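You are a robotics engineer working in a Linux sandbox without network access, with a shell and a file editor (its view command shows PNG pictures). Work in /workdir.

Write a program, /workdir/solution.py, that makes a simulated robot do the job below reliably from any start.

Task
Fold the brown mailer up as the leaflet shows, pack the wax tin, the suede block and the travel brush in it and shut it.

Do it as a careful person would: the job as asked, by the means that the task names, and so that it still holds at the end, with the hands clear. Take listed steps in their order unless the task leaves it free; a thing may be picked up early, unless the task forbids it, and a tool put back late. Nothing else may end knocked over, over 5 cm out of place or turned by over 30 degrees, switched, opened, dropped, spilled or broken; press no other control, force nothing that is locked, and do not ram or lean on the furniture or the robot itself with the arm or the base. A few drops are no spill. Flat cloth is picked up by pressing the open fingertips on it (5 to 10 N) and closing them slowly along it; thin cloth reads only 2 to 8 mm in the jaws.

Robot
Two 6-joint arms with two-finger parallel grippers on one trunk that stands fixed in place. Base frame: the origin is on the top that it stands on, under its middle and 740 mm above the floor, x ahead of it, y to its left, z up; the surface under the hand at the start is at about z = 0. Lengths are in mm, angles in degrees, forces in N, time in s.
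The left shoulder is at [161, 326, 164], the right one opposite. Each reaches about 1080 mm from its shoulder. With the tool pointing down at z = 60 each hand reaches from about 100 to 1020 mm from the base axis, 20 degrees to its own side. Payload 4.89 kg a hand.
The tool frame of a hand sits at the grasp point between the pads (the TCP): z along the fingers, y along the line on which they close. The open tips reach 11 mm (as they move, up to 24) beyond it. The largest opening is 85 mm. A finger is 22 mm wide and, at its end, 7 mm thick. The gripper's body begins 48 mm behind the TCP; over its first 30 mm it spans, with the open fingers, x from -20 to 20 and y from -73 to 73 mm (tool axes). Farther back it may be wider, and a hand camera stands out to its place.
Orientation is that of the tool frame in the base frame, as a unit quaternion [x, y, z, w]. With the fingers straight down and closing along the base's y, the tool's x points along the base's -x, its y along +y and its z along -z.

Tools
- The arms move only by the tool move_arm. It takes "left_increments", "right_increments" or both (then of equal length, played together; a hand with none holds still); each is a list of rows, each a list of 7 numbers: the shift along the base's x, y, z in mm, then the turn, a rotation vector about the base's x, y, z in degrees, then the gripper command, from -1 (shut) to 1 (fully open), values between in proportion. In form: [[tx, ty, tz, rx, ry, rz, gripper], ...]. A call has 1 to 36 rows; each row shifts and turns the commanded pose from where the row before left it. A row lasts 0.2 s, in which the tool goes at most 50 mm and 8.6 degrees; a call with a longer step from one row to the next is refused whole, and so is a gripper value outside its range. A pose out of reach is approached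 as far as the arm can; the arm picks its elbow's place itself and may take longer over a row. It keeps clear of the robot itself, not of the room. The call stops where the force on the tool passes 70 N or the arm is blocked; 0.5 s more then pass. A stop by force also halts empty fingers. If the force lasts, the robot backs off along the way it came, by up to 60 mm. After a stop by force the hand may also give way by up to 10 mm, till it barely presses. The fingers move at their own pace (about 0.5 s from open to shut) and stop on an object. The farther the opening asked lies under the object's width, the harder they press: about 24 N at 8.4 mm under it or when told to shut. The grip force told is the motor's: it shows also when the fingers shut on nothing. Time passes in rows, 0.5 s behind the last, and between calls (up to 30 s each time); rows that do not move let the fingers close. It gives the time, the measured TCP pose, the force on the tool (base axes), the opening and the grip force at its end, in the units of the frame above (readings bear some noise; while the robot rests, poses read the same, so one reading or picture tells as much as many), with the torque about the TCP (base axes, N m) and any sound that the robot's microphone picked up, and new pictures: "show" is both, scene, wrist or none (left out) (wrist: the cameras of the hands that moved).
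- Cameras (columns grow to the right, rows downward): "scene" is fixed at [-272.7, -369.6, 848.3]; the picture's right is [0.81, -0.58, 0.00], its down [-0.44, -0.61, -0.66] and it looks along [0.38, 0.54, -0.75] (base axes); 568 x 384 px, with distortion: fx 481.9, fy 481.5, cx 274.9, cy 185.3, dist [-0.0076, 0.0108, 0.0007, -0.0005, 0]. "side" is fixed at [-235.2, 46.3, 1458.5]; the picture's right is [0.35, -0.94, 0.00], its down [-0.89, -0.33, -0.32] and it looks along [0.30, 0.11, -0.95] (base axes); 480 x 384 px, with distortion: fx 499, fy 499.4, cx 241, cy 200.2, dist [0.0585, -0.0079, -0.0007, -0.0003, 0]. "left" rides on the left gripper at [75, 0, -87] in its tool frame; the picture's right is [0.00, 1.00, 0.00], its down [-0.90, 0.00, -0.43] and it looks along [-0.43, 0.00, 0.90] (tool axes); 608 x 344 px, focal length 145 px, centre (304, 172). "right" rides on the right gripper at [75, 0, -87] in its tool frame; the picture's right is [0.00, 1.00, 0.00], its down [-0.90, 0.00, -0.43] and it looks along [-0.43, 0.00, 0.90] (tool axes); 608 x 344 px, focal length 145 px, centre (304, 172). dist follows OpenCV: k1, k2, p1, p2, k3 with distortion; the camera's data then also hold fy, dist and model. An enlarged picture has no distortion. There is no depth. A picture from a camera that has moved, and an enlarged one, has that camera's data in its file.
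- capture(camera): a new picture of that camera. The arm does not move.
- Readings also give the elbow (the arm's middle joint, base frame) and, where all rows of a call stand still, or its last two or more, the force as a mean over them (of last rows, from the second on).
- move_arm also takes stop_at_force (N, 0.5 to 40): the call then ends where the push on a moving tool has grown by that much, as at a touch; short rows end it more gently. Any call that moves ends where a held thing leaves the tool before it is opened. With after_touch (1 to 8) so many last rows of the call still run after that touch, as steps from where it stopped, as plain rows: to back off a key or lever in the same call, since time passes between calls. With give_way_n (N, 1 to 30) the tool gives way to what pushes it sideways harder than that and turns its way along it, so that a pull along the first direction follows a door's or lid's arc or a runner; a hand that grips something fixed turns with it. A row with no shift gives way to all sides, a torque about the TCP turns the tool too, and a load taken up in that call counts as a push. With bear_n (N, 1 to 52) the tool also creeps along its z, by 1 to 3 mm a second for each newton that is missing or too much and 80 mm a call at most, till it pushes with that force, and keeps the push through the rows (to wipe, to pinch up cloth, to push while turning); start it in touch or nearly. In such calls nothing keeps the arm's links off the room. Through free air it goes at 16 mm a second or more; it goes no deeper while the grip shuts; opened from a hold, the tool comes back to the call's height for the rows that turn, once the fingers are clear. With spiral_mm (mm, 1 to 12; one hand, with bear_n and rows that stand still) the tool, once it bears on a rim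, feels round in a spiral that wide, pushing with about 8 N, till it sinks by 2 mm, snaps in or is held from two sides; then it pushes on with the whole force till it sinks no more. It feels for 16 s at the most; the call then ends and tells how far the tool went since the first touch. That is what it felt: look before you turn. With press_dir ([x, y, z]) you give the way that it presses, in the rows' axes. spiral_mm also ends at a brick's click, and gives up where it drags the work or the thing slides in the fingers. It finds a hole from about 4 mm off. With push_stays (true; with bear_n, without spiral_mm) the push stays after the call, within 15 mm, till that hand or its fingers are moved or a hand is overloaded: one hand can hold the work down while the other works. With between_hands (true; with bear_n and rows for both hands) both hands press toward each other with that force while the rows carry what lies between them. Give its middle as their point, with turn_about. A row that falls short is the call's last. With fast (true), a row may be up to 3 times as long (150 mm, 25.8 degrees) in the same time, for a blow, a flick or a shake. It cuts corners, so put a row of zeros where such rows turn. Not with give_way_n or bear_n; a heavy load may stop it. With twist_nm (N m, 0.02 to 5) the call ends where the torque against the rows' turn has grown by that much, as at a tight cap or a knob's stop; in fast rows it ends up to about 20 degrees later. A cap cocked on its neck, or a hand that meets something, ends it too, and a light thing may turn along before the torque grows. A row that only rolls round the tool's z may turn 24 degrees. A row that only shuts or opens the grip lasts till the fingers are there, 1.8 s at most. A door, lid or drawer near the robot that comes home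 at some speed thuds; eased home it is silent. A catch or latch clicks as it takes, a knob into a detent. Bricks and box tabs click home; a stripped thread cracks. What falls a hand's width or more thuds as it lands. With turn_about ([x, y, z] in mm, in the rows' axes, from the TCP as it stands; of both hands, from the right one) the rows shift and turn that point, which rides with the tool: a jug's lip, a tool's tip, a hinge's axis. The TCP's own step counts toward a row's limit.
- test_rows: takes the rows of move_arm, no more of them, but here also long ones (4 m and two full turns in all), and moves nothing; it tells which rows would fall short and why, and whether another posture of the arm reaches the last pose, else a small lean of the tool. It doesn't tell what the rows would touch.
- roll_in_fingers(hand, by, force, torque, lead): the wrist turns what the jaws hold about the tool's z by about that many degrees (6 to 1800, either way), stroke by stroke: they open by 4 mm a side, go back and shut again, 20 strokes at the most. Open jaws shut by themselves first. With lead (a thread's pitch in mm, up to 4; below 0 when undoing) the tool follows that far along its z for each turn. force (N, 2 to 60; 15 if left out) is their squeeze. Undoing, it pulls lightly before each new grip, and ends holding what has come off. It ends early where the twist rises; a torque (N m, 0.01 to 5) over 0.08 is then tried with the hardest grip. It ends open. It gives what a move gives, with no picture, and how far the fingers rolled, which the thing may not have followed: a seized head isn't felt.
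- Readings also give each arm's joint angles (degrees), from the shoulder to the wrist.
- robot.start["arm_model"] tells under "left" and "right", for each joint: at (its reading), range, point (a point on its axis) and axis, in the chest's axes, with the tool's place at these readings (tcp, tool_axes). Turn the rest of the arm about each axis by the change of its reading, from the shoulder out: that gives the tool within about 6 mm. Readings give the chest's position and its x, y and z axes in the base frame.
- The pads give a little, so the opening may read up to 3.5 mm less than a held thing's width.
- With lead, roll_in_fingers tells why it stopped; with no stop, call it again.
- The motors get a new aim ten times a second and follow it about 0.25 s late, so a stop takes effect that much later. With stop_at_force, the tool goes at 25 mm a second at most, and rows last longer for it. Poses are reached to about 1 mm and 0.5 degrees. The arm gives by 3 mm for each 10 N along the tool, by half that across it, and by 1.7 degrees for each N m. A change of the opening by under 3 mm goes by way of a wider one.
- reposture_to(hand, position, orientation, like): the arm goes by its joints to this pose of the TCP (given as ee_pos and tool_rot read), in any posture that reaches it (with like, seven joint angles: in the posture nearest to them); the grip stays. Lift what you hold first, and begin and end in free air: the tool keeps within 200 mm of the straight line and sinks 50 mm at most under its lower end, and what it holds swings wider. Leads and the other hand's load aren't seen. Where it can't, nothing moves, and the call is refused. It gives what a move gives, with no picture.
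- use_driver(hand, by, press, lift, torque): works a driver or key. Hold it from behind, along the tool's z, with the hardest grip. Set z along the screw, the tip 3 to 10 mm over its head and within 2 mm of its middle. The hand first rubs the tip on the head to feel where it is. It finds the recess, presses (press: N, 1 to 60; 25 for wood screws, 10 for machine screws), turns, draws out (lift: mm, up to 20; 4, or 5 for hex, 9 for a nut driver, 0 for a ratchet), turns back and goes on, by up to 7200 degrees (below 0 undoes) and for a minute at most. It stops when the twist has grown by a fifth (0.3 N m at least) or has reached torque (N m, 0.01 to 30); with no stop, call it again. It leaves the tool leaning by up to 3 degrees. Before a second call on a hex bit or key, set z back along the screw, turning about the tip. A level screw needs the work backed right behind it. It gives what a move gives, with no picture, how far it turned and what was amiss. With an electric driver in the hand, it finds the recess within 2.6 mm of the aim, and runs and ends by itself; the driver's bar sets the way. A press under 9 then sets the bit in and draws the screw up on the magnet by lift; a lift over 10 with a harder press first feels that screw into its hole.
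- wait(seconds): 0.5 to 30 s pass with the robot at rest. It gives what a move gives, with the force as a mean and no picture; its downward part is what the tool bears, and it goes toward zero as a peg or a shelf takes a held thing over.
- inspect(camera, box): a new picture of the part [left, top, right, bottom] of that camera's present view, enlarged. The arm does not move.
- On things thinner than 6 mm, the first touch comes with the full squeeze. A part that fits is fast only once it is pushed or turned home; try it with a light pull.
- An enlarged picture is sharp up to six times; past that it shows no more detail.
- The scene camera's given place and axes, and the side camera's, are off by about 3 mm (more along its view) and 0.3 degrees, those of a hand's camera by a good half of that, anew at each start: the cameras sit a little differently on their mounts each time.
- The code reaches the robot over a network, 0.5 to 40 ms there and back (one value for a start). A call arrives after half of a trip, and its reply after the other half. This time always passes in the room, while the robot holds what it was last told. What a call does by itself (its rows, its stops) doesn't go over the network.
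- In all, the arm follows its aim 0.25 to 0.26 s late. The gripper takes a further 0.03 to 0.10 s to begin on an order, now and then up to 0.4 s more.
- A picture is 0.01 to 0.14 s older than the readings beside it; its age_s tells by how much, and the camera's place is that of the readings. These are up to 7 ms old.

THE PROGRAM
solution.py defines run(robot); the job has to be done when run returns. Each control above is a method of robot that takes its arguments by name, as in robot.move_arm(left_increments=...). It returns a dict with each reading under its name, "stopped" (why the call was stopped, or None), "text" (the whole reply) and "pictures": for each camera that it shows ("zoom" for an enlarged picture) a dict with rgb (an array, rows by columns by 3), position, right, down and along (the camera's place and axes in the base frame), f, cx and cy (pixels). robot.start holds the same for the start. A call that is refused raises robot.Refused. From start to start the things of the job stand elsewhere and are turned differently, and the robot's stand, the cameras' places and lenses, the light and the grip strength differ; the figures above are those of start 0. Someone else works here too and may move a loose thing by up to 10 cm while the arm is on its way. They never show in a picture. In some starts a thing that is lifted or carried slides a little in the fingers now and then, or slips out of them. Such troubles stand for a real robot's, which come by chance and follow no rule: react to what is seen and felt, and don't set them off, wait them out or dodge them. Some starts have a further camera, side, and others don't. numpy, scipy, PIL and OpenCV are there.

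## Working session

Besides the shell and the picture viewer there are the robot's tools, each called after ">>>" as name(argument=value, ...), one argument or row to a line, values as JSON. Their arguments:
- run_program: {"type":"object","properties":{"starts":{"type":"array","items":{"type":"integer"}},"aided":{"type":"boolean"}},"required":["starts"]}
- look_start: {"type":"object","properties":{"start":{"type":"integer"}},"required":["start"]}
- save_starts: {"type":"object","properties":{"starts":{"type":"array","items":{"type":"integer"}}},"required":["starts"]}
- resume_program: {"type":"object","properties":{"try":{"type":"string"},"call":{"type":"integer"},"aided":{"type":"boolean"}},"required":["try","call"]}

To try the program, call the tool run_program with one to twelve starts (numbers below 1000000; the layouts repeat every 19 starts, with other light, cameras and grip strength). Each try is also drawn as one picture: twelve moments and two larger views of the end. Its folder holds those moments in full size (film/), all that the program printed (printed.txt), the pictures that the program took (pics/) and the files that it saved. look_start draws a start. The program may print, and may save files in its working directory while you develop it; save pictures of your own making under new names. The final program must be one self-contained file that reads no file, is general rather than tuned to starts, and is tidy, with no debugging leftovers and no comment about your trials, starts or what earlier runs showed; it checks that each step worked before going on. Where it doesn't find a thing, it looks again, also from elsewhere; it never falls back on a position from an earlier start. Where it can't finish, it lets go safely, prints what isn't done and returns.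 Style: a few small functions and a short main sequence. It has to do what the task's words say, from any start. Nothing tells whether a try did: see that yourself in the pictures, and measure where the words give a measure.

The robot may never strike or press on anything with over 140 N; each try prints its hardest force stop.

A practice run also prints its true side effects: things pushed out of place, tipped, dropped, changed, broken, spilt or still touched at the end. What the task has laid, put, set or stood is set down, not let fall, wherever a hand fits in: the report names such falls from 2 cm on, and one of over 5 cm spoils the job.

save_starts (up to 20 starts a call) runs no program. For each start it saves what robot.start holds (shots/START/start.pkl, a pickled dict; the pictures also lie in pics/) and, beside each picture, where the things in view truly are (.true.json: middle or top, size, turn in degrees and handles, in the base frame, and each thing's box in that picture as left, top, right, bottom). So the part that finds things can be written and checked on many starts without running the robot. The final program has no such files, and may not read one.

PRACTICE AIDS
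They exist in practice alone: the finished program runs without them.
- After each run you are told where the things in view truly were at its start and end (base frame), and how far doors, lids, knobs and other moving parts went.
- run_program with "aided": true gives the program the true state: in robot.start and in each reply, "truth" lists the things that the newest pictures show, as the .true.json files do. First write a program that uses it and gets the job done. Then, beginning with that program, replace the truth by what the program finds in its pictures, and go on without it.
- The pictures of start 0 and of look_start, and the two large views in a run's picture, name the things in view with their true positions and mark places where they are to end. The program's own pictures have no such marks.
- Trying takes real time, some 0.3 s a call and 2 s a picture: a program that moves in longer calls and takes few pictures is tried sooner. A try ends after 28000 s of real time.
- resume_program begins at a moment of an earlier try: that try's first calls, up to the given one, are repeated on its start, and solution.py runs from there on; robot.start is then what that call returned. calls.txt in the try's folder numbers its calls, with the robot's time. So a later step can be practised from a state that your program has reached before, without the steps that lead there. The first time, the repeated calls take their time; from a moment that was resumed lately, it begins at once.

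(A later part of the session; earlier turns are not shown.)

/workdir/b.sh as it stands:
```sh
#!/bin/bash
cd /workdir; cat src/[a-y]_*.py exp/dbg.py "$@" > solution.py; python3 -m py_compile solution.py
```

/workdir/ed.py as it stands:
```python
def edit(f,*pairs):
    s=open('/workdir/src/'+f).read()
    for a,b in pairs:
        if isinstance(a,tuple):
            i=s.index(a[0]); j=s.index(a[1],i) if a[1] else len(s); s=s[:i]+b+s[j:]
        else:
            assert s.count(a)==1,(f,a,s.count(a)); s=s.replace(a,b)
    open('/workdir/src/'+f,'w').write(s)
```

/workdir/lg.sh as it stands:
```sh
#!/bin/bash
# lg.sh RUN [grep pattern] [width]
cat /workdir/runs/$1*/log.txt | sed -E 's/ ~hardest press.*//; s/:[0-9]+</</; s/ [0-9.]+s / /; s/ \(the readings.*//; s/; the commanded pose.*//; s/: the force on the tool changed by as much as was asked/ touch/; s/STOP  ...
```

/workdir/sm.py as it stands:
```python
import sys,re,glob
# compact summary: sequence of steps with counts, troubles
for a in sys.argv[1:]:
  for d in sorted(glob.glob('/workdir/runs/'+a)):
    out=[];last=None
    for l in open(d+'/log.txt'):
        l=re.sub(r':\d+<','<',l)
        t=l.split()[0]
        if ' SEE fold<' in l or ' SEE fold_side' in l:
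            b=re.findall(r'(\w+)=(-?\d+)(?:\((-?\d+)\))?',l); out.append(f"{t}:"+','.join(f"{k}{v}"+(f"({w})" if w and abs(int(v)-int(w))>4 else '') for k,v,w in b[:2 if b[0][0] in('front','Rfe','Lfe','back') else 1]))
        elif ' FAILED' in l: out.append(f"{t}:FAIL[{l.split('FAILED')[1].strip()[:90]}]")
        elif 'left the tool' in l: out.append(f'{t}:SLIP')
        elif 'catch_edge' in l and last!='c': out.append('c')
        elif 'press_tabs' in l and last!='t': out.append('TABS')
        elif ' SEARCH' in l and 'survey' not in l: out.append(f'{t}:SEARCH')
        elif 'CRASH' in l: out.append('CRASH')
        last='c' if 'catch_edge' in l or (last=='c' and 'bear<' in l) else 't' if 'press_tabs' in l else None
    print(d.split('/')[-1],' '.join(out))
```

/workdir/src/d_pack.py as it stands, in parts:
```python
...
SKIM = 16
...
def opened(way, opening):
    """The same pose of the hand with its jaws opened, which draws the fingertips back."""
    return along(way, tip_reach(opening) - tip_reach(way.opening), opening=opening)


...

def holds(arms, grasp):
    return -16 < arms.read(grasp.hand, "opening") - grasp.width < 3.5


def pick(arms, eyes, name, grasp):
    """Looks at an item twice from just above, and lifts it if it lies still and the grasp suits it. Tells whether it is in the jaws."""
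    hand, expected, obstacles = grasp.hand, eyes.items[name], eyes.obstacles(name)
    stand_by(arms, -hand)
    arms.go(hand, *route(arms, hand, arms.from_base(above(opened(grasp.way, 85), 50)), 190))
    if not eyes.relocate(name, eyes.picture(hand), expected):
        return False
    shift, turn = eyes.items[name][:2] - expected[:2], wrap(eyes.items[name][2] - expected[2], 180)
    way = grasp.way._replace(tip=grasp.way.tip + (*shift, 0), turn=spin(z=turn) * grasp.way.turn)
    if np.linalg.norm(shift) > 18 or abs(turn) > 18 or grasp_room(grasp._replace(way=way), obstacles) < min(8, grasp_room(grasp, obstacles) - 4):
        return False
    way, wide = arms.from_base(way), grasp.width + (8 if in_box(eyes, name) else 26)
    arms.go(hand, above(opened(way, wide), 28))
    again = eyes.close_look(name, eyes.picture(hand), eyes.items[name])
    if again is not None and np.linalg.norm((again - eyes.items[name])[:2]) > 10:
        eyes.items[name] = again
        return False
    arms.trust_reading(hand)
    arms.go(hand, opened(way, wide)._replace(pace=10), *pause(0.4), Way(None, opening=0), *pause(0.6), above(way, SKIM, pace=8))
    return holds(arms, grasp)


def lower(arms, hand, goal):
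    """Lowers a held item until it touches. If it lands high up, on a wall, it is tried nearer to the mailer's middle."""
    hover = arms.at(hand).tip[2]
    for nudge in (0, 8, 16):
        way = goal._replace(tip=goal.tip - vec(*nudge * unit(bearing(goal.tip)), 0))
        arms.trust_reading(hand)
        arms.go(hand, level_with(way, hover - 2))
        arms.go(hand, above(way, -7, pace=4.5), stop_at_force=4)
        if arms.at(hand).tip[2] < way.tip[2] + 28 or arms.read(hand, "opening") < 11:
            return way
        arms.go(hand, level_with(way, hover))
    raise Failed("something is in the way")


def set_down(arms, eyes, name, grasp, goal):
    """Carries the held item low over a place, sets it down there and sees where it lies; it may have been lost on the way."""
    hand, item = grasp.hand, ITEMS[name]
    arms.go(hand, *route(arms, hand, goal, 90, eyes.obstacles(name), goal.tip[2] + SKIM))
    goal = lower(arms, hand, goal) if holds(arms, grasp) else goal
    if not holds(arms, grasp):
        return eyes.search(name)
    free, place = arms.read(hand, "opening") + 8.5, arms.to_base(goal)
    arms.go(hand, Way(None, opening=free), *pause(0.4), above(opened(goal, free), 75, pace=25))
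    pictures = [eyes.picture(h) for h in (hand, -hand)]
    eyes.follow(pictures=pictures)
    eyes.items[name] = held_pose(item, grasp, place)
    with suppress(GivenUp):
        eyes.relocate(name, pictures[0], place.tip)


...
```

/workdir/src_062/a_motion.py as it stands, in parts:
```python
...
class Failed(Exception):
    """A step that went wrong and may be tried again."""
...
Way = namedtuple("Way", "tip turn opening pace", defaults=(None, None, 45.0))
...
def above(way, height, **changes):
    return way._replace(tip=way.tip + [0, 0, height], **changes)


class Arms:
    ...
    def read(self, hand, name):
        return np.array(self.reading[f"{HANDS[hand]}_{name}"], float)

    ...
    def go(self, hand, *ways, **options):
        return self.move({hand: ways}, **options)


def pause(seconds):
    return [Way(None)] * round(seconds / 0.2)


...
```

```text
truly, at the end (base frame, mm): brown mailer middle [39.0, -176.0, 1.0], turned 107.0 degrees; wax tin middle [200.0, 321.0, 9.0], turned 2.0 degrees; brown mailer inside top [35.0, -177.0, 2.0], turned 107.0 degrees; suede block middle [524.0, -81.0, -732.0], turned -21.0 degrees; travel brush middle [118.0, 247.0, 11.0], turned -10.0 degrees; brown mailer left front ear middle [143.0, -254.0, 1.0], turned to -0.0 degrees (shut 90.0, open 0.0); brown mailer front wall middle [115.0, -153.0, 1.0], turned to 0.0 degrees (shut 90.0, open 0.0); brown mailer right front ear middle [84.0, -53.0, 1.0], turned to -0.0 degrees (shut 90.0, open 0.0); brown mailer left outer wall middle [72.0, -288.0, 1.0], turned to -0.0 degrees (shut 90.0, open 0.0); brown mailer left wall top middle [82.0, -320.0, 1.0], turned to -0.0 degrees (shut 90.0, open 0.0); brown mailer left inner wall middle [91.0, -351.0, 1.0], turned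 to -0.0 degrees (shut 90.0, open 0.0); brown mailer right outer wall middle [6.0, -64.0, 1.0], turned to -0.0 degrees (shut 90.0, open 0.0); brown mailer left back ear middle [-6.0, -298.0, 1.0], turned to 0.0 degrees (shut 90.0, open 0.0); brown mailer back wall middle [-37.0, -198.0, 1.0], turned to -0.0 degrees (shut 90.0, open 0.0); brown mailer right inner wall middle [-13.0, 0.0, 1.0], turned to -0.0 degrees (shut 90.0, open 0.0)
truly, parts that move: brown mailer front wall turns from 90 (shut) to 0 (open) degrees: 0 at the start, 0 to 0 on the way, 0 at the end; brown mailer left front ear turns from 90 (shut) to 0 (open) degrees: -0 at the start, -0 to -0 on the way, -0 at the end; brown mailer right front ear turns from 90 (shut) to 0 (open) degrees: -0 at the start, -0 to -0 on the way, -0 at the end; brown mailer left outer wall turns from 90 (shut) to 0 (open) degrees: -0 at the start, -0 to -0 on the way, -0 at the end; brown mailer left wall top turns from 90 (shut) to 0 (open) degrees: -0 at the start, -0 to -0 on the way, -0 at the end; brown mailer left inner wall turns from 90 (shut) to 0 (open) degrees: -0 at the start, -0 to -0 on the way, -0 at the end; brown mailer right outer wall turns from 90 (shut) to 0 (open) degrees: -0 at the start, -0 to -0 on the way, -0 at the end; brown mailer right inner wall turns from 90 (shut) to 0 (open) degrees: -0 at the start, -0 to -0 on the way, -0 at the end
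Not done: folding the mailer, packing it, shutting it (the suede block is not to be seen).

start 606: the program ran to its end; ended at 563 s after 291 calls; force stops 0; side effects: none; picture: runs/063_start606/film.png
truly, at the start (base frame, mm): brown mailer middle [170.0, -51.0, 1.0], turned -98.0 degrees; wax tin middle [170.0, -331.0, 9.0], turned -122.0 degrees; brown mailer inside top [174.0, -51.0, 2.0], turned -98.0 degrees; suede block middle [19.0, 195.0, 8.0], turned 42.0 degrees; travel brush middle [317.0, -308.0, 11.0], turned 89.0 degrees; brown mailer tuck flap middle [401.0, -85.0, 1.0], turned to -0.0 degrees (shut 90.0, open 0.0); brown mailer left lid wing middle [342.0, 25.0, 1.0], turned to 0.0 degrees (shut 90.0, open 0.0); brown mailer lid middle [326.0, -74.0, 1.0], turned to -0.0 degrees (shut 90.0, open 0.0); brown mailer left back ear middle [262.0, 41.0, 1.0], turned to 0.0 degrees (shut 90.0, open 0.0); brown mailer back wall middle [249.0, -62.0, 1.0], turned to -0.0 degrees (shut 90.0, open 0.0); brown mailer right lid wing middle [312.0, -173.0, 1.0], turned to 0.0 degrees (shut 90.0, open 0.0); brown mailer right back ear middle [232.0, -166.0, 1.0], turned to 0.0 degrees (shut 90.0, open 0.0); brown mailer left outer wall middle [187.0, 65.0, 1.0], turned to -0.0 degrees (shut 90.0, open 0.0); brown mailer left wall top middle [192.0, 98.0, 1.0], turned to -0.0 degrees (shut 90.0, open 0.0); brown mailer left inner wall middle [197.0, 130.0, 1.0], turned to -0.0 degrees (shut 90.0, open 0.0)
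truly, at the end (base frame, mm): brown mailer middle [249.0, -16.0, 1.0], turned -87.0 degrees; brown mailer inside top [253.0, -16.0, 2.0], turned -87.0 degrees; suede block middle [280.0, -30.0, 10.0], turned -87.0 degrees; travel brush middle [251.0, 16.0, 13.0], turned 5.0 degrees; brown mailer right wall top middle [253.0, -100.0, 63.0], turned to 84.4 degrees (shut 90.0, open 0.0); brown mailer left wall top middle [245.0, 68.0, 63.0], turned to 84.7 degrees (shut 90.0, open 0.0); brown mailer left back ear middle [272.0, 69.0, 30.0], turned to 89.4 degrees (shut 90.0, open 0.0); brown mailer right lid wing middle [254.0, -92.0, 38.0], turned to 92.8 degrees (shut 90.0, open 0.0); brown mailer left lid wing middle [246.0, 60.0, 38.0], turned to 92.9 degrees (shut 90.0, open 0.0); brown mailer right outer wall middle [253.0, -102.0, 32.0], turned to 89.6 degrees (shut 90.0, open 0.0); brown mailer right inner wall middle [253.0, -97.0, 33.0], turned to 94.9 degrees (shut 90.0, open 0.0); brown mailer left outer wall middle [245.0, 70.0, 32.0], turned to 89.6 degrees (shut 90.0, open 0.0); brown mailer left inner wall middle [245.0, 65.0, 33.0], turned to 94.6 degrees (shut 90.0, open 0.0); brown mailer right front ear middle [225.0, -101.0, 31.0], turned to 89.4 degrees (shut 90.0, open 0.0); brown mailer left front ear middle [216.0, 66.0, 31.0], turned to 89.4 degrees (shut 90.0, open 0.0); brown mailer lid middle [250.0, -16.0, 61.0], turned to 91.9 degrees (shut 90.0, open 0.0)
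truly, parts that move: brown mailer tuck flap turns from 90 (shut) to 0 (open) degrees: -0 at the start, -0 to 106.6 on the way, 87.6 at the end; brown mailer left lid wing turns from 90 (shut) to 0 (open) degrees: 0 at the start, 0 to 172 on the way, 92.9 at the end; brown mailer lid turns from 90 (shut) to 0 (open) degrees: -0 at the start, -76.3 to 92 on the way, 91.9 at the end; brown mailer left back ear turns from 90 (shut) to 0 (open) degrees: 0 at the start, -27.7 to 148.5 on the way, 89.4 at the end; brown mailer back wall turns from 90 (shut) to 0 (open) degrees: -0 at the start, -0.1 to 150.4 on the way, 90.5 at the end; brown mailer right lid wing turns from 90 (shut) to 0 (open) degrees: 0 at the start, 0 to 172 on the way, 92.8 at the end; brown mailer right back ear turns from 90 (shut) to 0 (open) degrees: 0 at the start, -27.7 to 90 on the way, 89.4 at the end; brown mailer left outer wall turns from 90 (shut) to 0 (open) degrees: -0 at the start, -0 to 90.4 on the way, 89.6 at the end
The mailer is folded, packed and shut.

start 607: the program ran to its end; ended at 589 s after 304 calls; force stops 0; side effects: none; picture: runs/063_start607/film.png
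truly, at the start (base frame, mm): brown mailer middle [163.0, 87.0, 1.0], turned -98.0 degrees; wax tin middle [214.0, -307.0, 9.0], turned 135.0 degrees; brown mailer inside top [167.0, 87.0, 2.0], turned -98.0 degrees; suede block middle [220.0, 367.0, 8.0], turned -56.0 degrees; travel brush middle [356.0, -197.0, 11.0], turned -60.0 degrees; mailer leaflet middle [459.0, 447.0, 133.0], turned -94.0 degrees; brown mailer left lid wing middle [334.0, 165.0, 1.0], turned to 0.0 degrees (shut 90.0, open 0.0); brown mailer tuck flap middle [394.0, 55.0, 1.0], turned to -0.0 degrees (shut 90.0, open 0.0); brown mailer lid middle [320.0, 65.0, 1.0], turned to -0.0 degrees (shut 90.0, open 0.0); brown mailer left back ear middle [255.0, 180.0, 1.0], turned to 0.0 degrees (shut 90.0, open 0.0); brown mailer right lid wing middle [306.0, -34.0, 1.0], turned to 0.0 degrees (shut 90.0, open 0.0)
truly, at the end (base frame, mm): brown mailer middle [250.0, -15.0, 1.0], turned -87.0 degrees; wax tin middle [241.0, -47.0, 11.0], turned 5.0 degrees; brown mailer inside top [254.0, -15.0, 2.0], turned -87.0 degrees; suede block middle [284.0, -29.0, 10.0], turned -86.0 degrees; brown mailer left wall top middle [244.0, 69.0, 63.0], turned to 84.7 degrees (shut 90.0, open 0.0); brown mailer right wall top middle [255.0, -98.0, 63.0], turned to 83.3 degrees (shut 90.0, open 0.0); brown mailer left back ear middle [272.0, 70.0, 31.0], turned to 89.4 degrees (shut 90.0, open 0.0); brown mailer right back ear middle [282.0, -97.0, 31.0], turned to 89.4 degrees (shut 90.0, open 0.0); brown mailer left lid wing middle [248.0, 61.0, 38.0], turned to 93.2 degrees (shut 90.0, open 0.0); brown mailer right lid wing middle [257.0, -91.0, 38.0], turned to 92.8 degrees (shut 90.0, open 0.0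); brown mailer left outer wall middle [244.0, 71.0, 32.0], turned to 89.6 degrees (shut 90.0, open 0.0); brown mailer left inner wall middle [245.0, 66.0, 33.0], turned to 94.6 degrees (shut 90.0, open 0.0); brown mailer right outer wall middle [255.0, -101.0, 32.0], turned to 89.6 degrees (shut 90.0, open 0.0); brown mailer right inner wall middle [254.0, -96.0, 33.0], turned to 96.0 degrees (shut 90.0, open 0.0); brown mailer left front ear middle [217.0, 67.0, 31.0], turned to 89.4 degrees (shut 90.0, open 0.0); brown mailer right front ear middle [227.0, -100.0, 31.0], turned to 89.4 degrees (shut 90.0, open 0.0)
truly, parts that move: brown mailer left lid wing turns from 90 (shut) to 0 (open) degrees: 0 at the start, 0 to 172 on the way, 93.2 at the end; brown mailer tuck flap turns from 90 (shut) to 0 (open) degrees: -0 at the start, -0 to 107.8 on the way, 86 at the end; brown mailer lid turns from 90 (shut) to 0 (open) degrees: -0 at the start, -77.3 to 94.2 on the way, 93.4 at the end; brown mailer left back ear turns from 90 (shut) to 0 (open) degrees: 0 at the start, -27.7 to 149.1 on the way, 89.4 at the end; brown mailer right lid wing turns from 90 (shut) to 0 (open) degrees: 0 at the start, 0 to 172 on the way, 92.8 at the end; brown mailer back wall turns from 90 (shut) to 0 (open) degrees: -0 at the start, -0.1 to 150.2 on the way, 89 at the end; brown mailer left outer wall turns from 90 (shut) to 0 (open) degrees: -0 at the start, -0.1 to 90.4 on the way, 89.6 at the end; brown mailer left wall top turns from 90 (shut) to 0 (open) degrees: -0 at the start, -0 to 87.9 on the way, 84.7 at the end
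The mailer is folded, packed and shut.

start 608: the program ran to its end; ended at 571 s after 308 calls; force stops 0; side effects: none; picture: runs/063_start608/film.png
truly, at the start (base frame, mm): brown mailer middle [52.0, 166.0, 1.0], turned -126.0 degrees; wax tin middle [133.0, -148.0, 9.0], turned -144.0 degrees; brown mailer inside top [55.0, 164.0, 2.0], turned -126.0 degrees; suede block middle [291.0, 280.0, 8.0], turned -93.0 degrees; travel brush middle [379.0, -31.0, 11.0], turned 124.0 degrees; mailer leaflet middle [516.0, 552.0, 133.0], turned -87.0 degrees; brown mailer tuck flap middle [240.0, 29.0, 1.0], turned to -0.0 degrees (shut 90.0, open 0.0); brown mailer left lid wing middle [239.0, 154.0, 1.0], turned to 0.0 degrees (shut 90.0, open 0.0); brown mailer lid middle [179.0, 73.0, 1.0], turned to -0.0 degrees (shut 90.0, open 0.0); brown mailer left back ear middle [176.0, 205.0, 1.0], turned to 0.0 degrees (shut 90.0, open 0.0); brown mailer back wall middle [116.0, 119.0, 1.0], turned to -0.0 degrees (shut 90.0, open 0.0); brown mailer right lid wing middle [120.0, -8.0, 1.0], turned to 0.0 degrees (shut 90.0, open 0.0)
truly, at the end (base frame, mm): brown mailer middle [250.0, -13.0, 1.0], turned -89.0 degrees; wax tin middle [233.0, -41.0, 11.0], turned 93.0 degrees; brown mailer inside top [254.0, -13.0, 2.0], turned -89.0 degrees; travel brush middle [253.0, 18.0, 13.0], turned 1.0 degrees; brown mailer left wall top middle [248.0, 71.0, 63.0], turned to 86.3 degrees (shut 90.0, open 0.0); brown mailer right wall top middle [251.0, -96.0, 63.0], turned to 84.4 degrees (shut 90.0, open 0.0); brown mailer left back ear middle [275.0, 71.0, 30.0], turned to 89.4 degrees (shut 90.0, open 0.0); brown mailer right back ear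 middle [278.0, -96.0, 30.0], turned to 89.4 degrees (shut 90.0, open 0.0); brown mailer left lid wing middle [249.0, 63.0, 39.0], turned to 93.2 degrees (shut 90.0, open 0.0); brown mailer right lid wing middle [252.0, -89.0, 39.0], turned to 92.3 degrees (shut 90.0, open 0.0); brown mailer left outer wall middle [248.0, 73.0, 32.0], turned to 89.6 degrees (shut 90.0, open 0.0); brown mailer left inner wall middle [248.0, 68.0, 33.0], turned to 93.0 degrees (shut 90.0, open 0.0); brown mailer right outer wall middle [251.0, -99.0, 32.0], turned to 89.6 degrees (shut 90.0, open 0.0); brown mailer right inner wall middle [251.0, -94.0, 33.0], turned to 94.9 degrees (shut 90.0, open 0.0); brown mailer left front ear middle [220.0, 70.0, 31.0], turned to 89.4 degrees (shut 90.0, open 0.0); brown mailer right front ear middle [223.0, -97.0, 31.0], turned to 89.4 degrees (shut 90.0, open 0.0)
truly, parts that move: brown mailer tuck flap turns from 90 (shut) to 0 (open) degrees: -0 at the start, -0 to 106.9 on the way, 88.5 at the end; brown mailer left lid wing turns from 90 (shut) to 0 (open) degrees: 0 at the start, 0 to 172 on the way, 93.2 at the end; brown mailer lid turns from 90 (shut) to 0 (open) degrees: -0 at the start, -75.2 to 91 on the way, 91 at the end; brown mailer left back ear turns from 90 (shut) to 0 (open) degrees: 0 at the start, -27.7 to 147 on the way, 89.4 at the end; brown mailer back wall turns from 90 (shut) to 0 (open) degrees: -0 at the start, -0.1 to 150.2 on the way, 90.3 at the end; brown mailer right lid wing turns from 90 (shut) to 0 (open) degrees: 0 at the start, 0 to 172 on the way, 92.3 at the end; brown mailer left outer wall turns from 90 (shut) to 0 (open) degrees: -0 at the start, -0.4 to 90.4 on the way, 89.6 at the end; brown mailer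 left wall top turns from 90 (shut) to 0 (open) degrees: -0 at the start, -0 to 88.7 on the way, 86.3 at the end
The mailer is folded, packed and shut.

start 609: the program ran to its end; ended at 652 s after 347 calls; force stops 0; side effects: none; picture: runs/063_start609/film.png
truly, at the start (base frame, mm): brown mailer middle [132.0, 63.0, 1.0], turned -86.0 degrees; wax tin middle [81.0, -286.0, 9.0], turned -180.0 degrees; brown mailer inside top [136.0, 63.0, 2.0], turned -86.0 degrees; suede block middle [24.0, 269.0, 8.0], turned 140.0 degrees; travel brush middle [289.0, -278.0, 11.0], turned 122.0 degrees; mailer leaflet middle [493.0, 354.0, 133.0], turned -77.0 degrees; brown mailer tuck flap middle [365.0, 80.0, 1.0], turned to -0.0 degrees (shut 90.0, open 0.0); brown mailer left lid wing middle [283.0, 175.0, 1.0], turned to 0.0 degrees (shut 90.0, open 0.0); brown mailer lid middle [290.0, 74.0, 1.0], turned to -0.0 degrees (shut 90.0, open 0.0); brown mailer right lid wing middle [297.0, -26.0, 1.0], turned to 0.0 degrees (shut 90.0, open 0.0); brown mailer back wall middle [211.0, 69.0, 1.0], turned to -0.0 degrees (shut 90.0, open 0.0); brown mailer left back ear middle [202.0, 173.0, 1.0], turned to 0.0 degrees (shut 90.0, open 0.0)
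truly, at the end (base frame, mm): brown mailer middle [252.0, -12.0, 1.0], turned -89.0 degrees; brown mailer inside top [256.0, -12.0, 2.0], turned -89.0 degrees; suede block middle [285.0, -24.0, 10.0], turned 91.0 degrees; travel brush middle [256.0, 20.0, 13.0], turned 2.0 degrees; brown mailer left wall top middle [251.0, 72.0, 63.0], turned to 84.9 degrees (shut 90.0, open 0.0); brown mailer right wall top middle [253.0, -96.0, 63.0], turned to 82.6 degrees (shut 90.0, open 0.0); brown mailer left back ear middle [279.0, 72.0, 31.0], turned to 89.4 degrees (shut 90.0, open 0.0); brown mailer left lid wing middle [254.0, 64.0, 39.0], turned to 92.8 degrees (shut 90.0, open 0.0); brown mailer right back ear middle [281.0, -95.0, 31.0], turned to 89.4 degrees (shut 90.0, open 0.0); brown mailer right lid wing middle [256.0, -88.0, 39.0], turned to 93.1 degrees (shut 90.0, open 0.0); brown mailer left outer wall middle [251.0, 74.0, 32.0], turned to 89.6 degrees (shut 90.0, open 0.0); brown mailer left inner wall middle [251.0, 69.0, 33.0], turned to 94.4 degrees (shut 90.0, open 0.0); brown mailer right outer wall middle [253.0, -98.0, 32.0], turned to 89.6 degrees (shut 90.0, open 0.0); brown mailer right inner wall middle [253.0, -93.0, 33.0], turned to 96.7 degrees (shut 90.0, open 0.0); brown mailer left front ear middle [223.0, 71.0, 31.0], turned to 89.4 degrees (shut 90.0, open 0.0); brown mailer right front ear middle [225.0, -96.0, 31.0], turned to 89.4 degrees (shut 90.0, open 0.0)
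truly, parts that move: brown mailer tuck flap turns from 90 (shut) to 0 (open) degrees: -0 at the start, -0 to 108.8 on the way, 86.4 at the end; brown mailer left lid wing turns from 90 (shut) to 0 (open) degrees: 0 at the start, 0 to 172 on the way, 92.8 at the end; brown mailer lid turns from 90 (shut) to 0 (open) degrees: -0 at the start, -74.5 to 93.3 on the way, 92.9 at the end; brown mailer right lid wing turns from 90 (shut) to 0 (open) degrees: 0 at the start, 0 to 172 on the way, 93.1 at the end; brown mailer back wall turns from 90 (shut) to 0 (open) degrees: -0 at the start, -0.1 to 149.2 on the way, 88.7 at the end; brown mailer left back ear turns from 90 (shut) to 0 (open) degrees: 0 at the start, -27.7 to 146.5 on the way, 89.4 at the end; brown mailer right back ear turns from 90 (shut) to 0 (open) degrees: 0 at the start, -27.7 to 147.6 on the way, 89.4 at the end; brown mailer right inner wall turns from 90 (shut) to 0 (open) degrees: -0 at the start, -0.1 to 125.8 on the way, 96.7 at the end
The mailer is folded, packed and shut.

start 610: the program ran to its end; ended at 609 s after 321 calls; force stops 0; side effects: none; picture: runs/063_start610/film.png
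truly, at the start (base frame, mm): brown mailer middle [178.0, -49.0, 1.0], turned -85.0 degrees; wax tin middle [40.0, -263.0, 9.0], turned -80.0 degrees; brown mailer inside top [182.0, -48.0, 2.0], turned -85.0 degrees; suede block middle [199.0, 252.0, 8.0], turned -19.0 degrees; travel brush middle [308.0, -275.0, 11.0], turned 135.0 degrees; brown mailer tuck flap middle [410.0, -28.0, 1.0], turned to -0.0 degrees (shut 90.0, open 0.0); brown mailer lid middle [336.0, -35.0, 1.0], turned to -0.0 degrees (shut 90.0, open 0.0); brown mailer right lid wing middle [345.0, -135.0, 1.0], turned to 0.0 degrees (shut 90.0, open 0.0); brown mailer left lid wing middle [327.0, 65.0, 1.0], turned to 0.0 degrees (shut 90.0, open 0.0); brown mailer back wall middle [258.0, -42.0, 1.0], turned to -0.0 degrees (shut 90.0, open 0.0); brown mailer right back ear middle [265.0, -146.0, 1.0], turned to 0.0 degrees (shut 90.0, open 0.0); brown mailer left back ear middle [247.0, 62.0, 1.0], turned to 0.0 degrees (shut 90.0, open 0.0)
truly, at the end (base frame, mm): brown mailer middle [247.0, -22.0, 1.0], turned -87.0 degrees; wax tin middle [236.0, -47.0, 11.0], turned 57.0 degrees; brown mailer inside top [251.0, -22.0, 2.0], turned -87.0 degrees; brown mailer left wall top middle [244.0, 61.0, 63.0], turned to 84.4 degrees (shut 90.0, open 0.0); brown mailer right wall top middle [251.0, -106.0, 63.0], turned to 84.1 degrees (shut 90.0, open 0.0); brown mailer left lid wing middle [247.0, 53.0, 39.0], turned to 94.5 degrees (shut 90.0, open 0.0); brown mailer right lid wing middle [253.0, -98.0, 39.0], turned to 92.8 degrees (shut 90.0, open 0.0); brown mailer left outer wall middle [244.0, 64.0, 32.0], turned to 89.6 degrees (shut 90.0, open 0.0); brown mailer right outer wall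 middle [251.0, -108.0, 32.0], turned to 89.6 degrees (shut 90.0, open 0.0); brown mailer left inner wall middle [244.0, 59.0, 33.0], turned to 94.9 degrees (shut 90.0, open 0.0); brown mailer right inner wall middle [251.0, -103.0, 33.0], turned to 95.2 degrees (shut 90.0, open 0.0); brown mailer right front ear middle [223.0, -107.0, 31.0], turned to 89.4 degrees (shut 90.0, open 0.0); brown mailer lid middle [250.0, -22.0, 62.0], turned to 92.5 degrees (shut 90.0, open 0.0); brown mailer back wall middle [297.0, -20.0, 32.0], turned to 88.9 degrees (shut 90.0, open 0.0); brown mailer tuck flap middle [202.0, -24.0, 33.0], turned to 86.9 degrees (shut 90.0, open 0.0); brown mailer front wall middle [198.0, -24.0, 32.0], turned to 88.9 degrees (shut 90.0, open 0.0)
truly, parts that move: brown mailer tuck flap turns from 90 (shut) to 0 (open) degrees: -0 at the start, -0 to 108.6 on the way, 86.9 at the end; brown mailer lid turns from 90 (shut) to 0 (open) degrees: -0 at the start, -75.6 to 93.1 on the way, 92.5 at the end; brown mailer right lid wing turns from 90 (shut) to 0 (open) degrees: 0 at the start, 0 to 172 on the way, 92.8 at the end; brown mailer left lid wing turns from 90 (shut) to 0 (open) degrees: 0 at the start, 0 to 172 on the way, 94.5 at the end; brown mailer back wall turns from 90 (shut) to 0 (open) degrees: -0 at the start, -0.1 to 149.7 on the way, 88.9 at the end; brown mailer right back ear turns from 90 (shut) to 0 (open) degrees: 0 at the start, -27.7 to 148.5 on the way, 89.4 at the end; brown mailer left back ear turns from 90 (shut) to 0 (open) degrees: 0 at the start, -27.7 to 150.4 on the way, 89.4 at the end; brown mailer right outer wall turns from 90 (shut) to 0 (open) degrees: -0 at the start, -0 to 90.4 on the way, 89.6 at the end
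The mailer is folded, packed and shut.
```

```bash
cd /workdir; ./lg.sh 063_start605 '.' 200 | head -50; for d in runs/063*; do echo $d $(./lg.sh ${d#runs/} 'LOOK relocate<set_down' 200 | tail -3 | sed -E 's/.* p[0-9]+ //; s/sc\[[^]]*\]//; s/err\[[^]]*\]//'); done; python3 sm.py '063*' | sed -E 's/ [0-9]+:(back|front|Rfe|Lfe|tuck)[^ ]*//g'
```

```text
0 mount {-1: array([1. , 1.7, 2. ]), 1: array([ 1.7,  1.3, -3.3])}
3   c1 overview<survey L[269 147 300] e[-1.5 -3.1 -0.5] R[267 -150 299]
6   c4 overview<survey L[357 330 311] e[-2.8 -0.4 1.4] R[359 -331 309]
6 SEE seek_blank<survey p2 [39 -175 107] 417/497 err[ 1.1  0.2 -0.2]
6 SEARCH survey<fold_tray p6 wax tin [ 10. 135.   0.] sc[0.52] err[ 5. -6.  0.] z9
6 SEARCH survey<fold_tray p6 suede block [ 180. -360.  160.] sc[0.68] err[ 1.  4. -2.] z8
6 SEARCH survey<fold_tray p6 travel brush [120. 245. 170.] sc[0.71] err[ 2. -2.  0.] z11
10   c7 stand_by<pick R[-158 -268 279]
14   c8 pick<transfer L[306 -57 68]
14 LOOK relocate<pick p9 wax tin [ -0.5 141.    0. ] sc[0.69, 0.63] err[-5.5  0.   0. ] z9
16   c10 pick<transfer L[314 -49 44] o77.9
16 LOOK pick<transfer p11 wax tin [61.  93.5  0. ] sc[0.58, 0.69] err[-7.   7.5  0. ] z9
24   c12 pick<transfer L[251 -103 67]
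24 LOOK relocate<pick p13 wax tin [71. 86.  0.] sc[1.03, 0.97] err[3. 0. 0.] z9
26   c14 pick<transfer L[242 -107 41] o78.0
26 LOOK pick<transfer p15 wax tin [71. 87.  0.] sc[1.07, 1.0] err[3. 1. 0.] z9
28   c16 pick<transfer L[240 -105 23] e[-0.7 -0.5 3.4] o52.0
36   c17 set_down<transfer L[322 -248 39] e[-0.7 -1.7 3.5] o52.0
43   c18 set_down<transfer L[426 -296 23] e[-2.8 -0.7 3.7] o52.0
44   c19 lower<set_down L[428 -296 21] e[-0.8 -0.6 3.3] o52.0
45   c20 lower<set_down L[428 -297 7] e[-1.3 -1.6 10.8] o52.0 STOP row 5 (left hand) touch
48   c21 set_down<transfer L[427 -295 84] o60.3
48 SEE set_down<transfer p22 [38 -176 107] 61/61 err[0.2 1.4 0.1]
48 LOOK relocate<set_down p22 wax tin [201. 319.   0.] sc[1.02, 0.94] err[ 1. -2.  0.] z9
54   c24 stand_by<pick L[320 -413 280]
58   c25 pick<transfer R[-210 -90 70] e[3.1 -2.1 3.6]
58 LOOK relocate<pick p26 suede block [ 180.  -364.   161.5] sc[0.98, 1.17] err[ 1.   0.  -0.5] z8
58   c27 pick<transfer R[-213 -89 46] e[3.5 -2.1 2.1]
58 LOOK pick<transfer p28 suede block [ 177.5 -365.   161.5] sc[1.06, 1.27] err[-1.5 -1.  -0.5] z8
62   c29 pick<transfer R[-222 -81 25] o62.3
66   c30 pick<transfer R[-227 -89 66] e[-2.9 2.1 -2.6] ~heard: thud, thud, thud
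66 LOOK relocate<pick p31 suede block None sc[0.0, 0.0, 0.0, 0.0]
70   c32 overview<search L[247 -318 300] R[-47 -230 300] e[-4.4 -0.1 -0.5]
72   c35 overview<search L[392 -456 309] R[-244 -262 308] e[-3.6 1.6 -1.6]
74   c38 overview<search L[189 -375 332] e[2.9 -2.4 1.8] R[-26 -310 327] e[-1.5 -1.4 -3.3]
77   c41 overview<search L[474 -521 329] R[-352 -273 328] e[-4. 0. -2.1]
80   c44 overview<search L[241 -366 216] R[-69 -271 215] e[-3.1 3.7 -0.4]
83   c47 overview<search L[248 -316 301] e[3.7 0.3 0.5] R[-46 -227 300] e[-3.7 2.7 -0.2]
85   c50 overview<search L[394 -457 312] e[2.8 -2. 2.2] R[-243 -264 312] e[-2.8 -0.2 1.9]
87   c53 overview<search L[189 -370 329] e[3. 2.3 -0.8] R[-29 -304 330] e[-5. 4.5 0.3]
90   c56 overview<search L[475 -522 332] R[-351 -274 329] e[-3.3 -0.8 -1.4]
93   c59 overview<search L[243 -366 218] e[2.8 1.2 2.9] R[-69 -274 218] e[-2.3 0.8 3.2]
93 SEARCH relocate<pick p61 suede block [ 180.  -364.   161.5] sc[0.04, 0.01, 0.0, 0.04, 0.01, 0.0] err[-344.  -283.     2.5] z-732 tilt180
94   c62 let_go<run L[243 -366 218] e[3.1 1.1 2.9]
94   c63 let_go<run R[-69 -274 218] e[-2.3 0.7 3.1]
94 END cpu 6
runs/063_start511 wax tin [245.9 -30.5 0. ] z11 suede block [286.7 -25.1 94. ] z10 travel brush [247.6 21.1 8.5] z13
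runs/063_start600 suede block [281.1 -33.5 96. ] z10 travel brush [239.1 183. 0. ] z11 travel brush [245.8 14.4 3. ] z13
runs/063_start601 suede block [291. -35.7 97. ] z10 tilt180 travel brush [ 299.5 -217. 134. ] z11 travel brush None
runs/063_start602 wax tin [229.4 -32. 0. ] z11 suede block [274.4 -33.1 94. ] z10 travel brush [246.4 15.1 3. ] z13
runs/063_start603 suede block [283.1 -31.2 91.5] z17 tilt45 travel brush [261.1 179.6 45.5] z11 travel brush [257.7 22.3 3. ] z13
runs/063_start604 suede block [282.4 -32.1 91.5] z10 travel brush [246.1 185.6 45.5] z11 travel brush [255.3 9.9 3. ] z13
runs/063_start605 wax tin [201. 319. 0.] z9
runs/063_start606 wax tin [240.7 -37.3 0. ] z11 suede block [280.1 -35.4 94. ] z10 travel brush [248.2 13. 4.5] z13
runs/063_start607 suede block [281.6 240.1 45.5] z8 suede block [286.1 -28.5 94. ] z10 travel brush [250.8 17.5 5.5] z13
runs/063_start608 wax tin [235.9 -34. 0. ] z11 suede block [277.9 -30.8 94. ] z10 travel brush [248.5 13.6 4.5] z13
runs/063_start609 wax tin [244.5 -36.8 0. ] z11 suede block [287.9 -30.4 91. ] z10 travel brush [256.4 16. 3. ] z13
runs/063_start610 wax tin [240.2 -39.2 0. ] z11 suede block [282.5 -34.1 94. ] z10 travel brush [248.1 10.4 4.5] z13
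063_start511 24:SLIP 37:SEARCH c c c c 346:SLIP
063_start600 c c c c 515:SLIP 529:SEARCH
063_start601 c c c c c 452:SLIP 463:SEARCH 475:SLIP 481:SEARCH 574:SEARCH
063_start602 c c c c c
063_start603 c c c c
063_start604 c c c c c c 480:SLIP 488:SEARCH
063_start605 93:SEARCH
063_start606 c c c c c
063_start607 c c c c
063_start608 c c c c c
063_start609 c c c 290:SLIP 291:SLIP 292:SLIP 293:SLIP 293:FAIL[roll_side<fold_side stopped in row 1 (right hand): the held thing left the tool; the comma] c
063_start610 c c c c 442:SLIP 448:SEARCH
```

View /workdir/runs/063_start605/film.png

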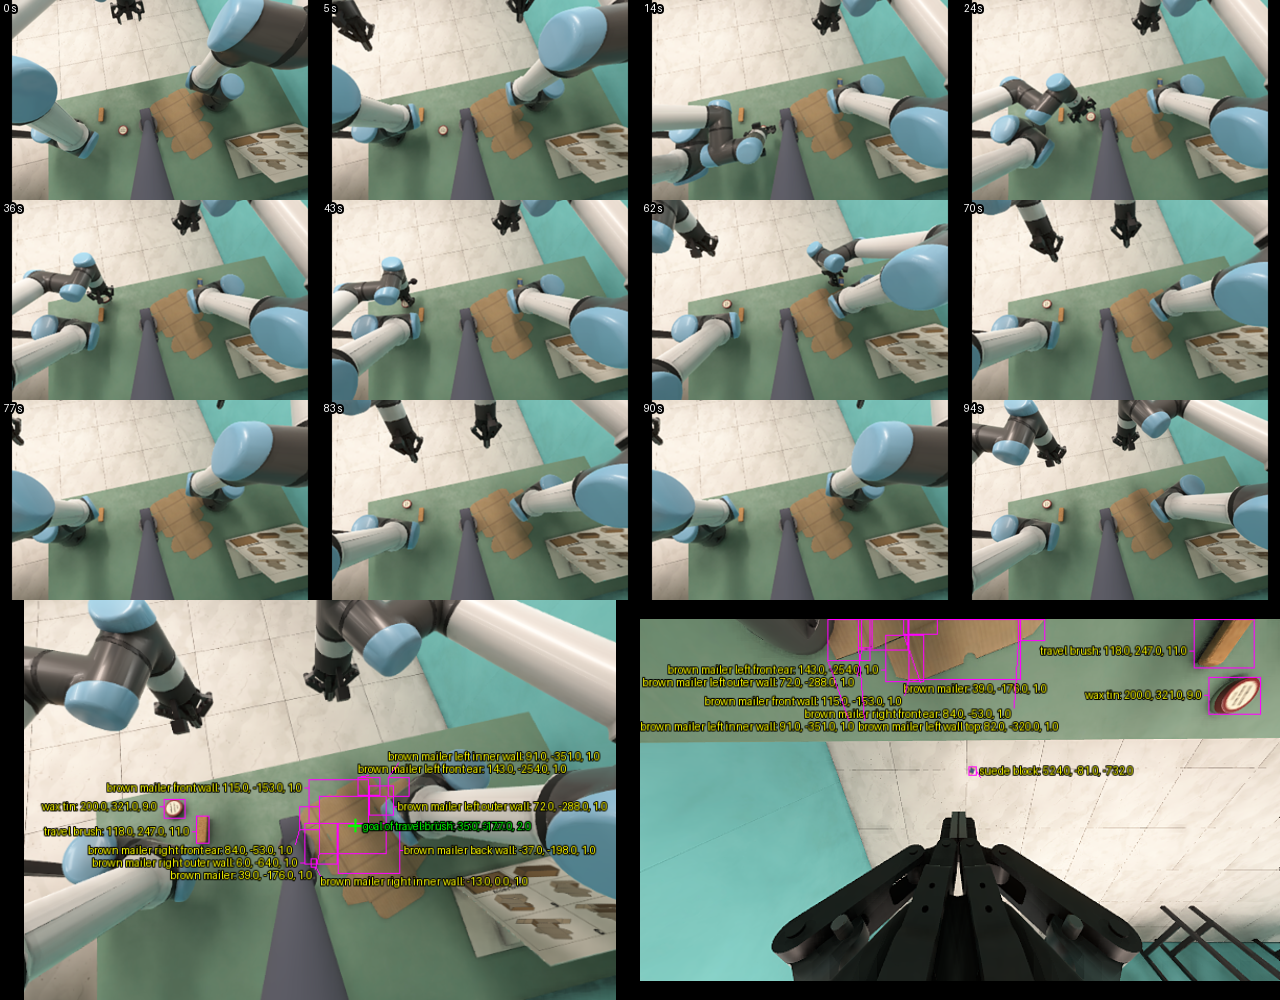

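```bash
cd /workdir && PYTHONPATH=. python3 - <<'E'
from ed import edit
edit('d_pack.py',
('''def holds(arms, grasp):
    return -16 < arms.read(grasp.hand, "opening") - grasp.width < 3.5''','''def holds(arms, hand):
    return arms.read(hand, "opening") > 11'''),
('''    arms.go(hand, opened(way, wide)._replace(pace=10), *pause(0.4), Way(None, opening=0), *pause(0.6), above(way, SKIM, pace=8))
    return holds(arms, grasp)
''','''    arms.go(hand, opened(way, wide)._replace(pace=10), *pause(0.4), Way(None, opening=0), *pause(0.4))
    if arms.read(hand, "opening") > grasp.width + 7:
        raise Failed(f"the jaws do not close on the {name}")
    arms.go(hand, above(way, SKIM, pace=8))
    return holds(arms, hand)
'''),
('''way.tip[2] + 28 or arms.read(hand, "opening") < 11:''','''way.tip[2] + 28 or not holds(arms, hand):'''),
('''    goal = lower(arms, hand, goal) if holds(arms, grasp) else goal
    if not holds(arms, grasp):''','''    goal = lower(arms, hand, goal) if holds(arms, hand) else goal
    if not holds(arms, hand):'''))
E
grep -n "holds(" src/*.py; ./lg.sh 063_start601 '^(4[4-9]|5[0-8])[0-9] ' 170 | grep -v overview; ./lg.sh 063_start609 '^(28[5-9]|29[0-9]|30[0-9]|31[0-9]|32[0-9]|33[0-9]|34[0-9]) ' 170 | head -24
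```

```text
src/d_pack.py:38:def holds(arms, hand):
src/d_pack.py:64:    return holds(arms, hand)
src/d_pack.py:75:        if arms.at(hand).tip[2] < way.tip[2] + 28 or not holds(arms, hand):
src/d_pack.py:85:    goal = lower(arms, hand, goal) if holds(arms, hand) else goal
src/d_pack.py:86:    if not holds(arms, hand):
442   c250 pick<transfer L[-638 99 64] e[-3.7 0.6 0.4]
442 LOOK relocate<pick p251 suede block [278.2 621.8  44.5] sc[0.75, 0.88] err[-1.8  1.8  1.5] z8
443   c252 pick<transfer L[-637 100 42] e[-2.8 1.8 0.8]
443 LOOK pick<transfer p253 suede block [278.2 621.8  44.5] sc[0.73, 0.9] err[-1.8  1.8  1.5] z8
446   c254 pick<transfer L[-629 97 22] e[3.1 -2.4 5.2] o57.8
452   c255 set_down<transfer L[-408 140 156] e[-339.6 51.8 -46.4] STOP row 16 (left hand): the held thing left the tool
458   c256 set_down<transfer L[15 33 89] R[239 53 280]
463 SEARCH set_down<transfer p262 suede block [260. 445.   0.] sc[0.86] err[ 2. -8.  5.] z8 tilt180
465   c263 stand_by<pick R[241 52 280]
468   c264 pick<transfer L[-458 63 69]
468 LOOK relocate<pick p265 suede block [257.5 453.5 173. ] sc[1.56, 1.74] err[-0.5  0.5 -2. ] z8 tilt180
469   c266 pick<transfer L[-468 59 37] o53.2
469 LOOK pick<transfer p267 suede block [257.5 453.5 173. ] sc[1.57, 1.73] err[-0.5  0.5 -2. ] z8 tilt180
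472   c268 pick<transfer L[-468 58 23] o27.1
475   c269 set_down<transfer L[-341 56 30] e[-109.1 -15.4 0.8] STOP row 8 (left hand): the held thing left the tool
476   c270 set_down<transfer L[-231 70 29] R[240 53 281]
481 SEARCH set_down<transfer p276 suede block [255. 430. 150.] sc[0.94] err[ 1. -5. -2.] z8 tilt180
484   c277 stand_by<pick R[241 52 281]
487   c278 pick<transfer L[-445 55 69] e[-2.7 -1.6 0.9]
487 LOOK relocate<pick p279 suede block [253.5 435.  151.5] sc[1.6, 1.76] err[-0.5  0.  -0.5] z8 tilt180
488   c280 pick<transfer L[-452 49 37] e[-1.7 -3.5 0.2] o53.5
488 LOOK pick<transfer p281 suede block [253.5 435.  151.5] sc[1.63, 1.76] err[-0.5  0.  -0.5] z8 tilt180
491   c282 pick<transfer L[-448 55 21] e[2.4 3. -0.5] o27.1
493   c283 set_down<transfer L[-229 74 21] e[3. 2.5 -0.2] o27.1
494   c284 lower<set_down L[-232 72 20] o27.1
496   c285 lower<set_down L[-232 74 6] e[-0.7 2.6 7.4] o27.1 STOP row 5 (left hand) touch
498   c286 set_down<transfer L[-231 71 81] o35.9
498 SEE set_down<transfer p287 [257 -19 -83] 253/305 err[-0.5 -2.2 -0.2] back=82(91)
498 LOOK relocate<set_down p287 suede block [299.  224.  134.5] sc[1.67, 1.88] err[-1.  -0.  -0.5] z8 tilt180
502   c289 pick<transfer L[-236 71 62]
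502 LOOK relocate<pick p290 suede block [299.  222.5 136. ] sc[1.64, 1.82] err[-1.  -1.5  1. ] z8 tilt180
503   c291 pick<transfer L[-235 72 40]
503 LOOK pick<transfer p292 suede block [299.  222.5 136. ] sc[1.62, 1.77] err[-1.  -1.5  1. ] z8 tilt180
506   c293 pick<transfer L[-232 70 22] e[1.9 -2.6 5.6] o58.1
510   c294 set_down<transfer L[16 30 88] e[-0. -1.1 5.5] o58.1
510   c295 lower<set_down L[16 30 86] e[0.2 -1.2 5.4] o58.1
515   c296 lower<set_down L[18 28 9] e[2.2 -2.7 13.8] o58.1 STOP row 19 (left hand) touch
516   c297 set_down<transfer L[16 32 83] o67.5
516 SEE set_down<transfer p298 [259 -24 -83] 368/411 err[ 0.6 -0.4 -0. ] back=82(91)
516 LOOK relocate<set_down p298 suede block [291.  -35.7  97. ] sc[1.47, 1.62] err[0.  0.3 0. ] z10 tilt180
520   c300 stand_by<pick L[-263 119 280] e[-1.6 2.6 0.1]
525   c301 pick<transfer R[285 47 72]
525 LOOK relocate<pick p302 travel brush [ 279.5 -284.    96. ] sc[0.41, 0.48] err[ 1.5 -1.   4. ] z11
532   c303 pick<transfer R[256 -15 69]
532 LOOK relocate<pick p304 travel brush [ 277.5 -279.    92.5] sc[0.76, 0.91] err[-0.5  4.   0.5] z11
534   c305 pick<transfer R[253 -16 40] e[-0.8 -1.9 2.5] o54.0
534 LOOK pick<transfer p306 travel brush [ 277.5 -280.5   91. ] sc[0.68, 0.81] err[-0.5  2.5 -1. ] z11
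537   c307 pick<transfer R[257 -14 20] o27.9
545   c308 set_down<transfer R[200 17 21] o27.9
546   c309 lower<set_down R[199 16 19] o27.9
547   c310 lower<set_down R[200 16 6] e[0.5 0.7 7.8] o27.9 STOP row 5 (right hand) touch
549   c311 set_down<transfer R[201 16 80] o36.7
549 SEE set_down<transfer p312 [256 -25 -84] 243/447 err[ 1.3 -2.9 -1.2] back=82(91)
549 LOOK relocate<set_down p312 travel brush [ 299.5 -217.   134. ] sc[0.65, 0.76] err[ 1.5 -0.  -1. ] z11
552   c314 pick<transfer R[194 22 73]
552 LOOK relocate<pick p315 travel brush [ 299.5 -217.   135.5] sc[0.76, 0.88] err[ 1.5 -0.   0.5] z11
553   c316 pick<transfer R[195 23 41] o54.0
553 LOOK pick<transfer p317 travel brush [ 301.5 -219.   134.5] sc[0.67, 0.78] err[ 3.5 -2.  -0.5] z11
556   c318 pick<transfer R[197 21 27] o27.8
562   c319 set_down<transfer R[-32 1 78] e[0.5 -2.4 2.2] o27.8
563   c320 lower<set_down R[-31 3 74] o27.8
567   c321 lower<set_down R[-34 5 14] e[-1.5 1.5 9.6] o27.8 STOP row 15 (right hand) touch
568   c322 set_down<transfer R[-32 1 87] o36.0
568 SEE set_down<transfer p323 [257 -21 -83] 351/371 err[-0.2 -1.4 -0.1] back=82(91)
568 LOOK relocate<set_down p323 travel brush None sc[0.38, 0.37, 0.0, 0.0]
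574 SEARCH relocate<set_down p330 travel brush [255.  10.   0.] sc[0.28] err[-2.  0. -6.] z13
576   c331 look_out<pack L[-158 79 215]
579   c332 look_out<pack R[158 80 215]
579 SEE pack<run p333 [257 -22 -83] 323/403 err[ 0.6 -1.9 -0. ] back=74 lid=-8(-37)
582   c335 fold_wing<fold R[166 31 151]
585   c336 grip_side<fold_wing L[-85 -33 101] e[-1.3 -3.2 1.3] o36.1
588   c337 grip_side<fold_wing L[-83 -11 37] e[0.5 2.7 -1.6] o6.3
290   c161 roll_side<fold_side lF[-1 -1 4] R[78 28 26] e[-4.9 -1.2 1.9] o6.6 STOP row 27 (right hand): the held thing left the tool
291   c162 roll_side<fold_side L[-40 4 5] e[2.1 4.3 10.8] lF[1 2 2] R[80 27 25] e[-3.4 -1.7 1.5] o6.6 STOP row 1 (right hand): the held thing left the tool
292   c163 roll_side<fold_side L[-40 4 5] e[2. 4.3 10.8] lF[0 0 4] R[80 28 25] e[-3. -0.9 1. ] o6.6 STOP row 1 (right hand): the held thing left the tool
293   c164 roll_side<fold_side L[-40 4 4] e[1.9 4.3 10.7] lF[2 1 3] R[81 28 25] e[-2.7 -1. 1. ] o6.6 STOP row 1 (right hand): the held thing left the tool
293 FAILED roll_side<fold_side stopped in row 1 (right hand): the held thing left the tool
295   c165 let_go<fold lF[0 1 5] R[81 27 26] o35.9
296   c166 let_go<fold lF[0 0 5] R[81 -1 60] o35.9
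297   c167 let_go<fold lF[0 1 5] R[81 -1 129] o35.9
298   c168 let_go<fold L[-51 3 48]
299   c169 let_go<fold L[-49 3 128]
305   c170 overview<look_over L[-177 86 216] R[145 70 217]
305 SEE look_over<fold p171 [252 -15 -88] 400/527 err[-0.9 -1.2 -0. ] front=82 back=80 Rw=47(49) Rr=83(29) Ri=94(70)
306   c173 hold_floor<right_walls L[-175 74 216] R[147 64 217]
310   c174 pin_floor<hold_floor L[-62 0 86]
310   c175 press<pin_floor L[-44 2 14]
312   c176 press<pin_floor L[-42 -1 4] e[0.1 -1.3 8. ] lF[-4 -4 21]
317   c177 right_walls<fold_side lF[-3 -4 22] R[57 -80 91]
324   c178 right_walls<fold_side lF[-2 -3 22] R[31 105 146]
330   c179 right_walls<fold_side lF[-3 -5 22] R[160 80 216]
330 SEE fold_side<fold p180 [254 -15 -88] 209/275 err[-0.9  0.7 -0. ] front=87(88) back=83(82)
332   c182 roll_side<fold_side lF[-3 -4 23] R[231 26 87] e[-1.1 -2.2 2.2]
333   c183 roll_side<fold_side lF[-4 -5 23] R[229 27 7]
339   c184 roll_side<fold_side lF[-3 -1 22] R[84 28 28] e[0.8 -1.5 3.6] rF[2 -2 6] o6.5
340   c185 push_till_click<push_home lF[-4 -2 22] R[84 28 22] e[0.5 -0.6 4.7] rF[1 -1 6] o6.8
```

```bash
cd /workdir && ./b.sh && python3 -c "import ast;ast.parse(open('solution.py').read())"
```

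```text
(no output)
```

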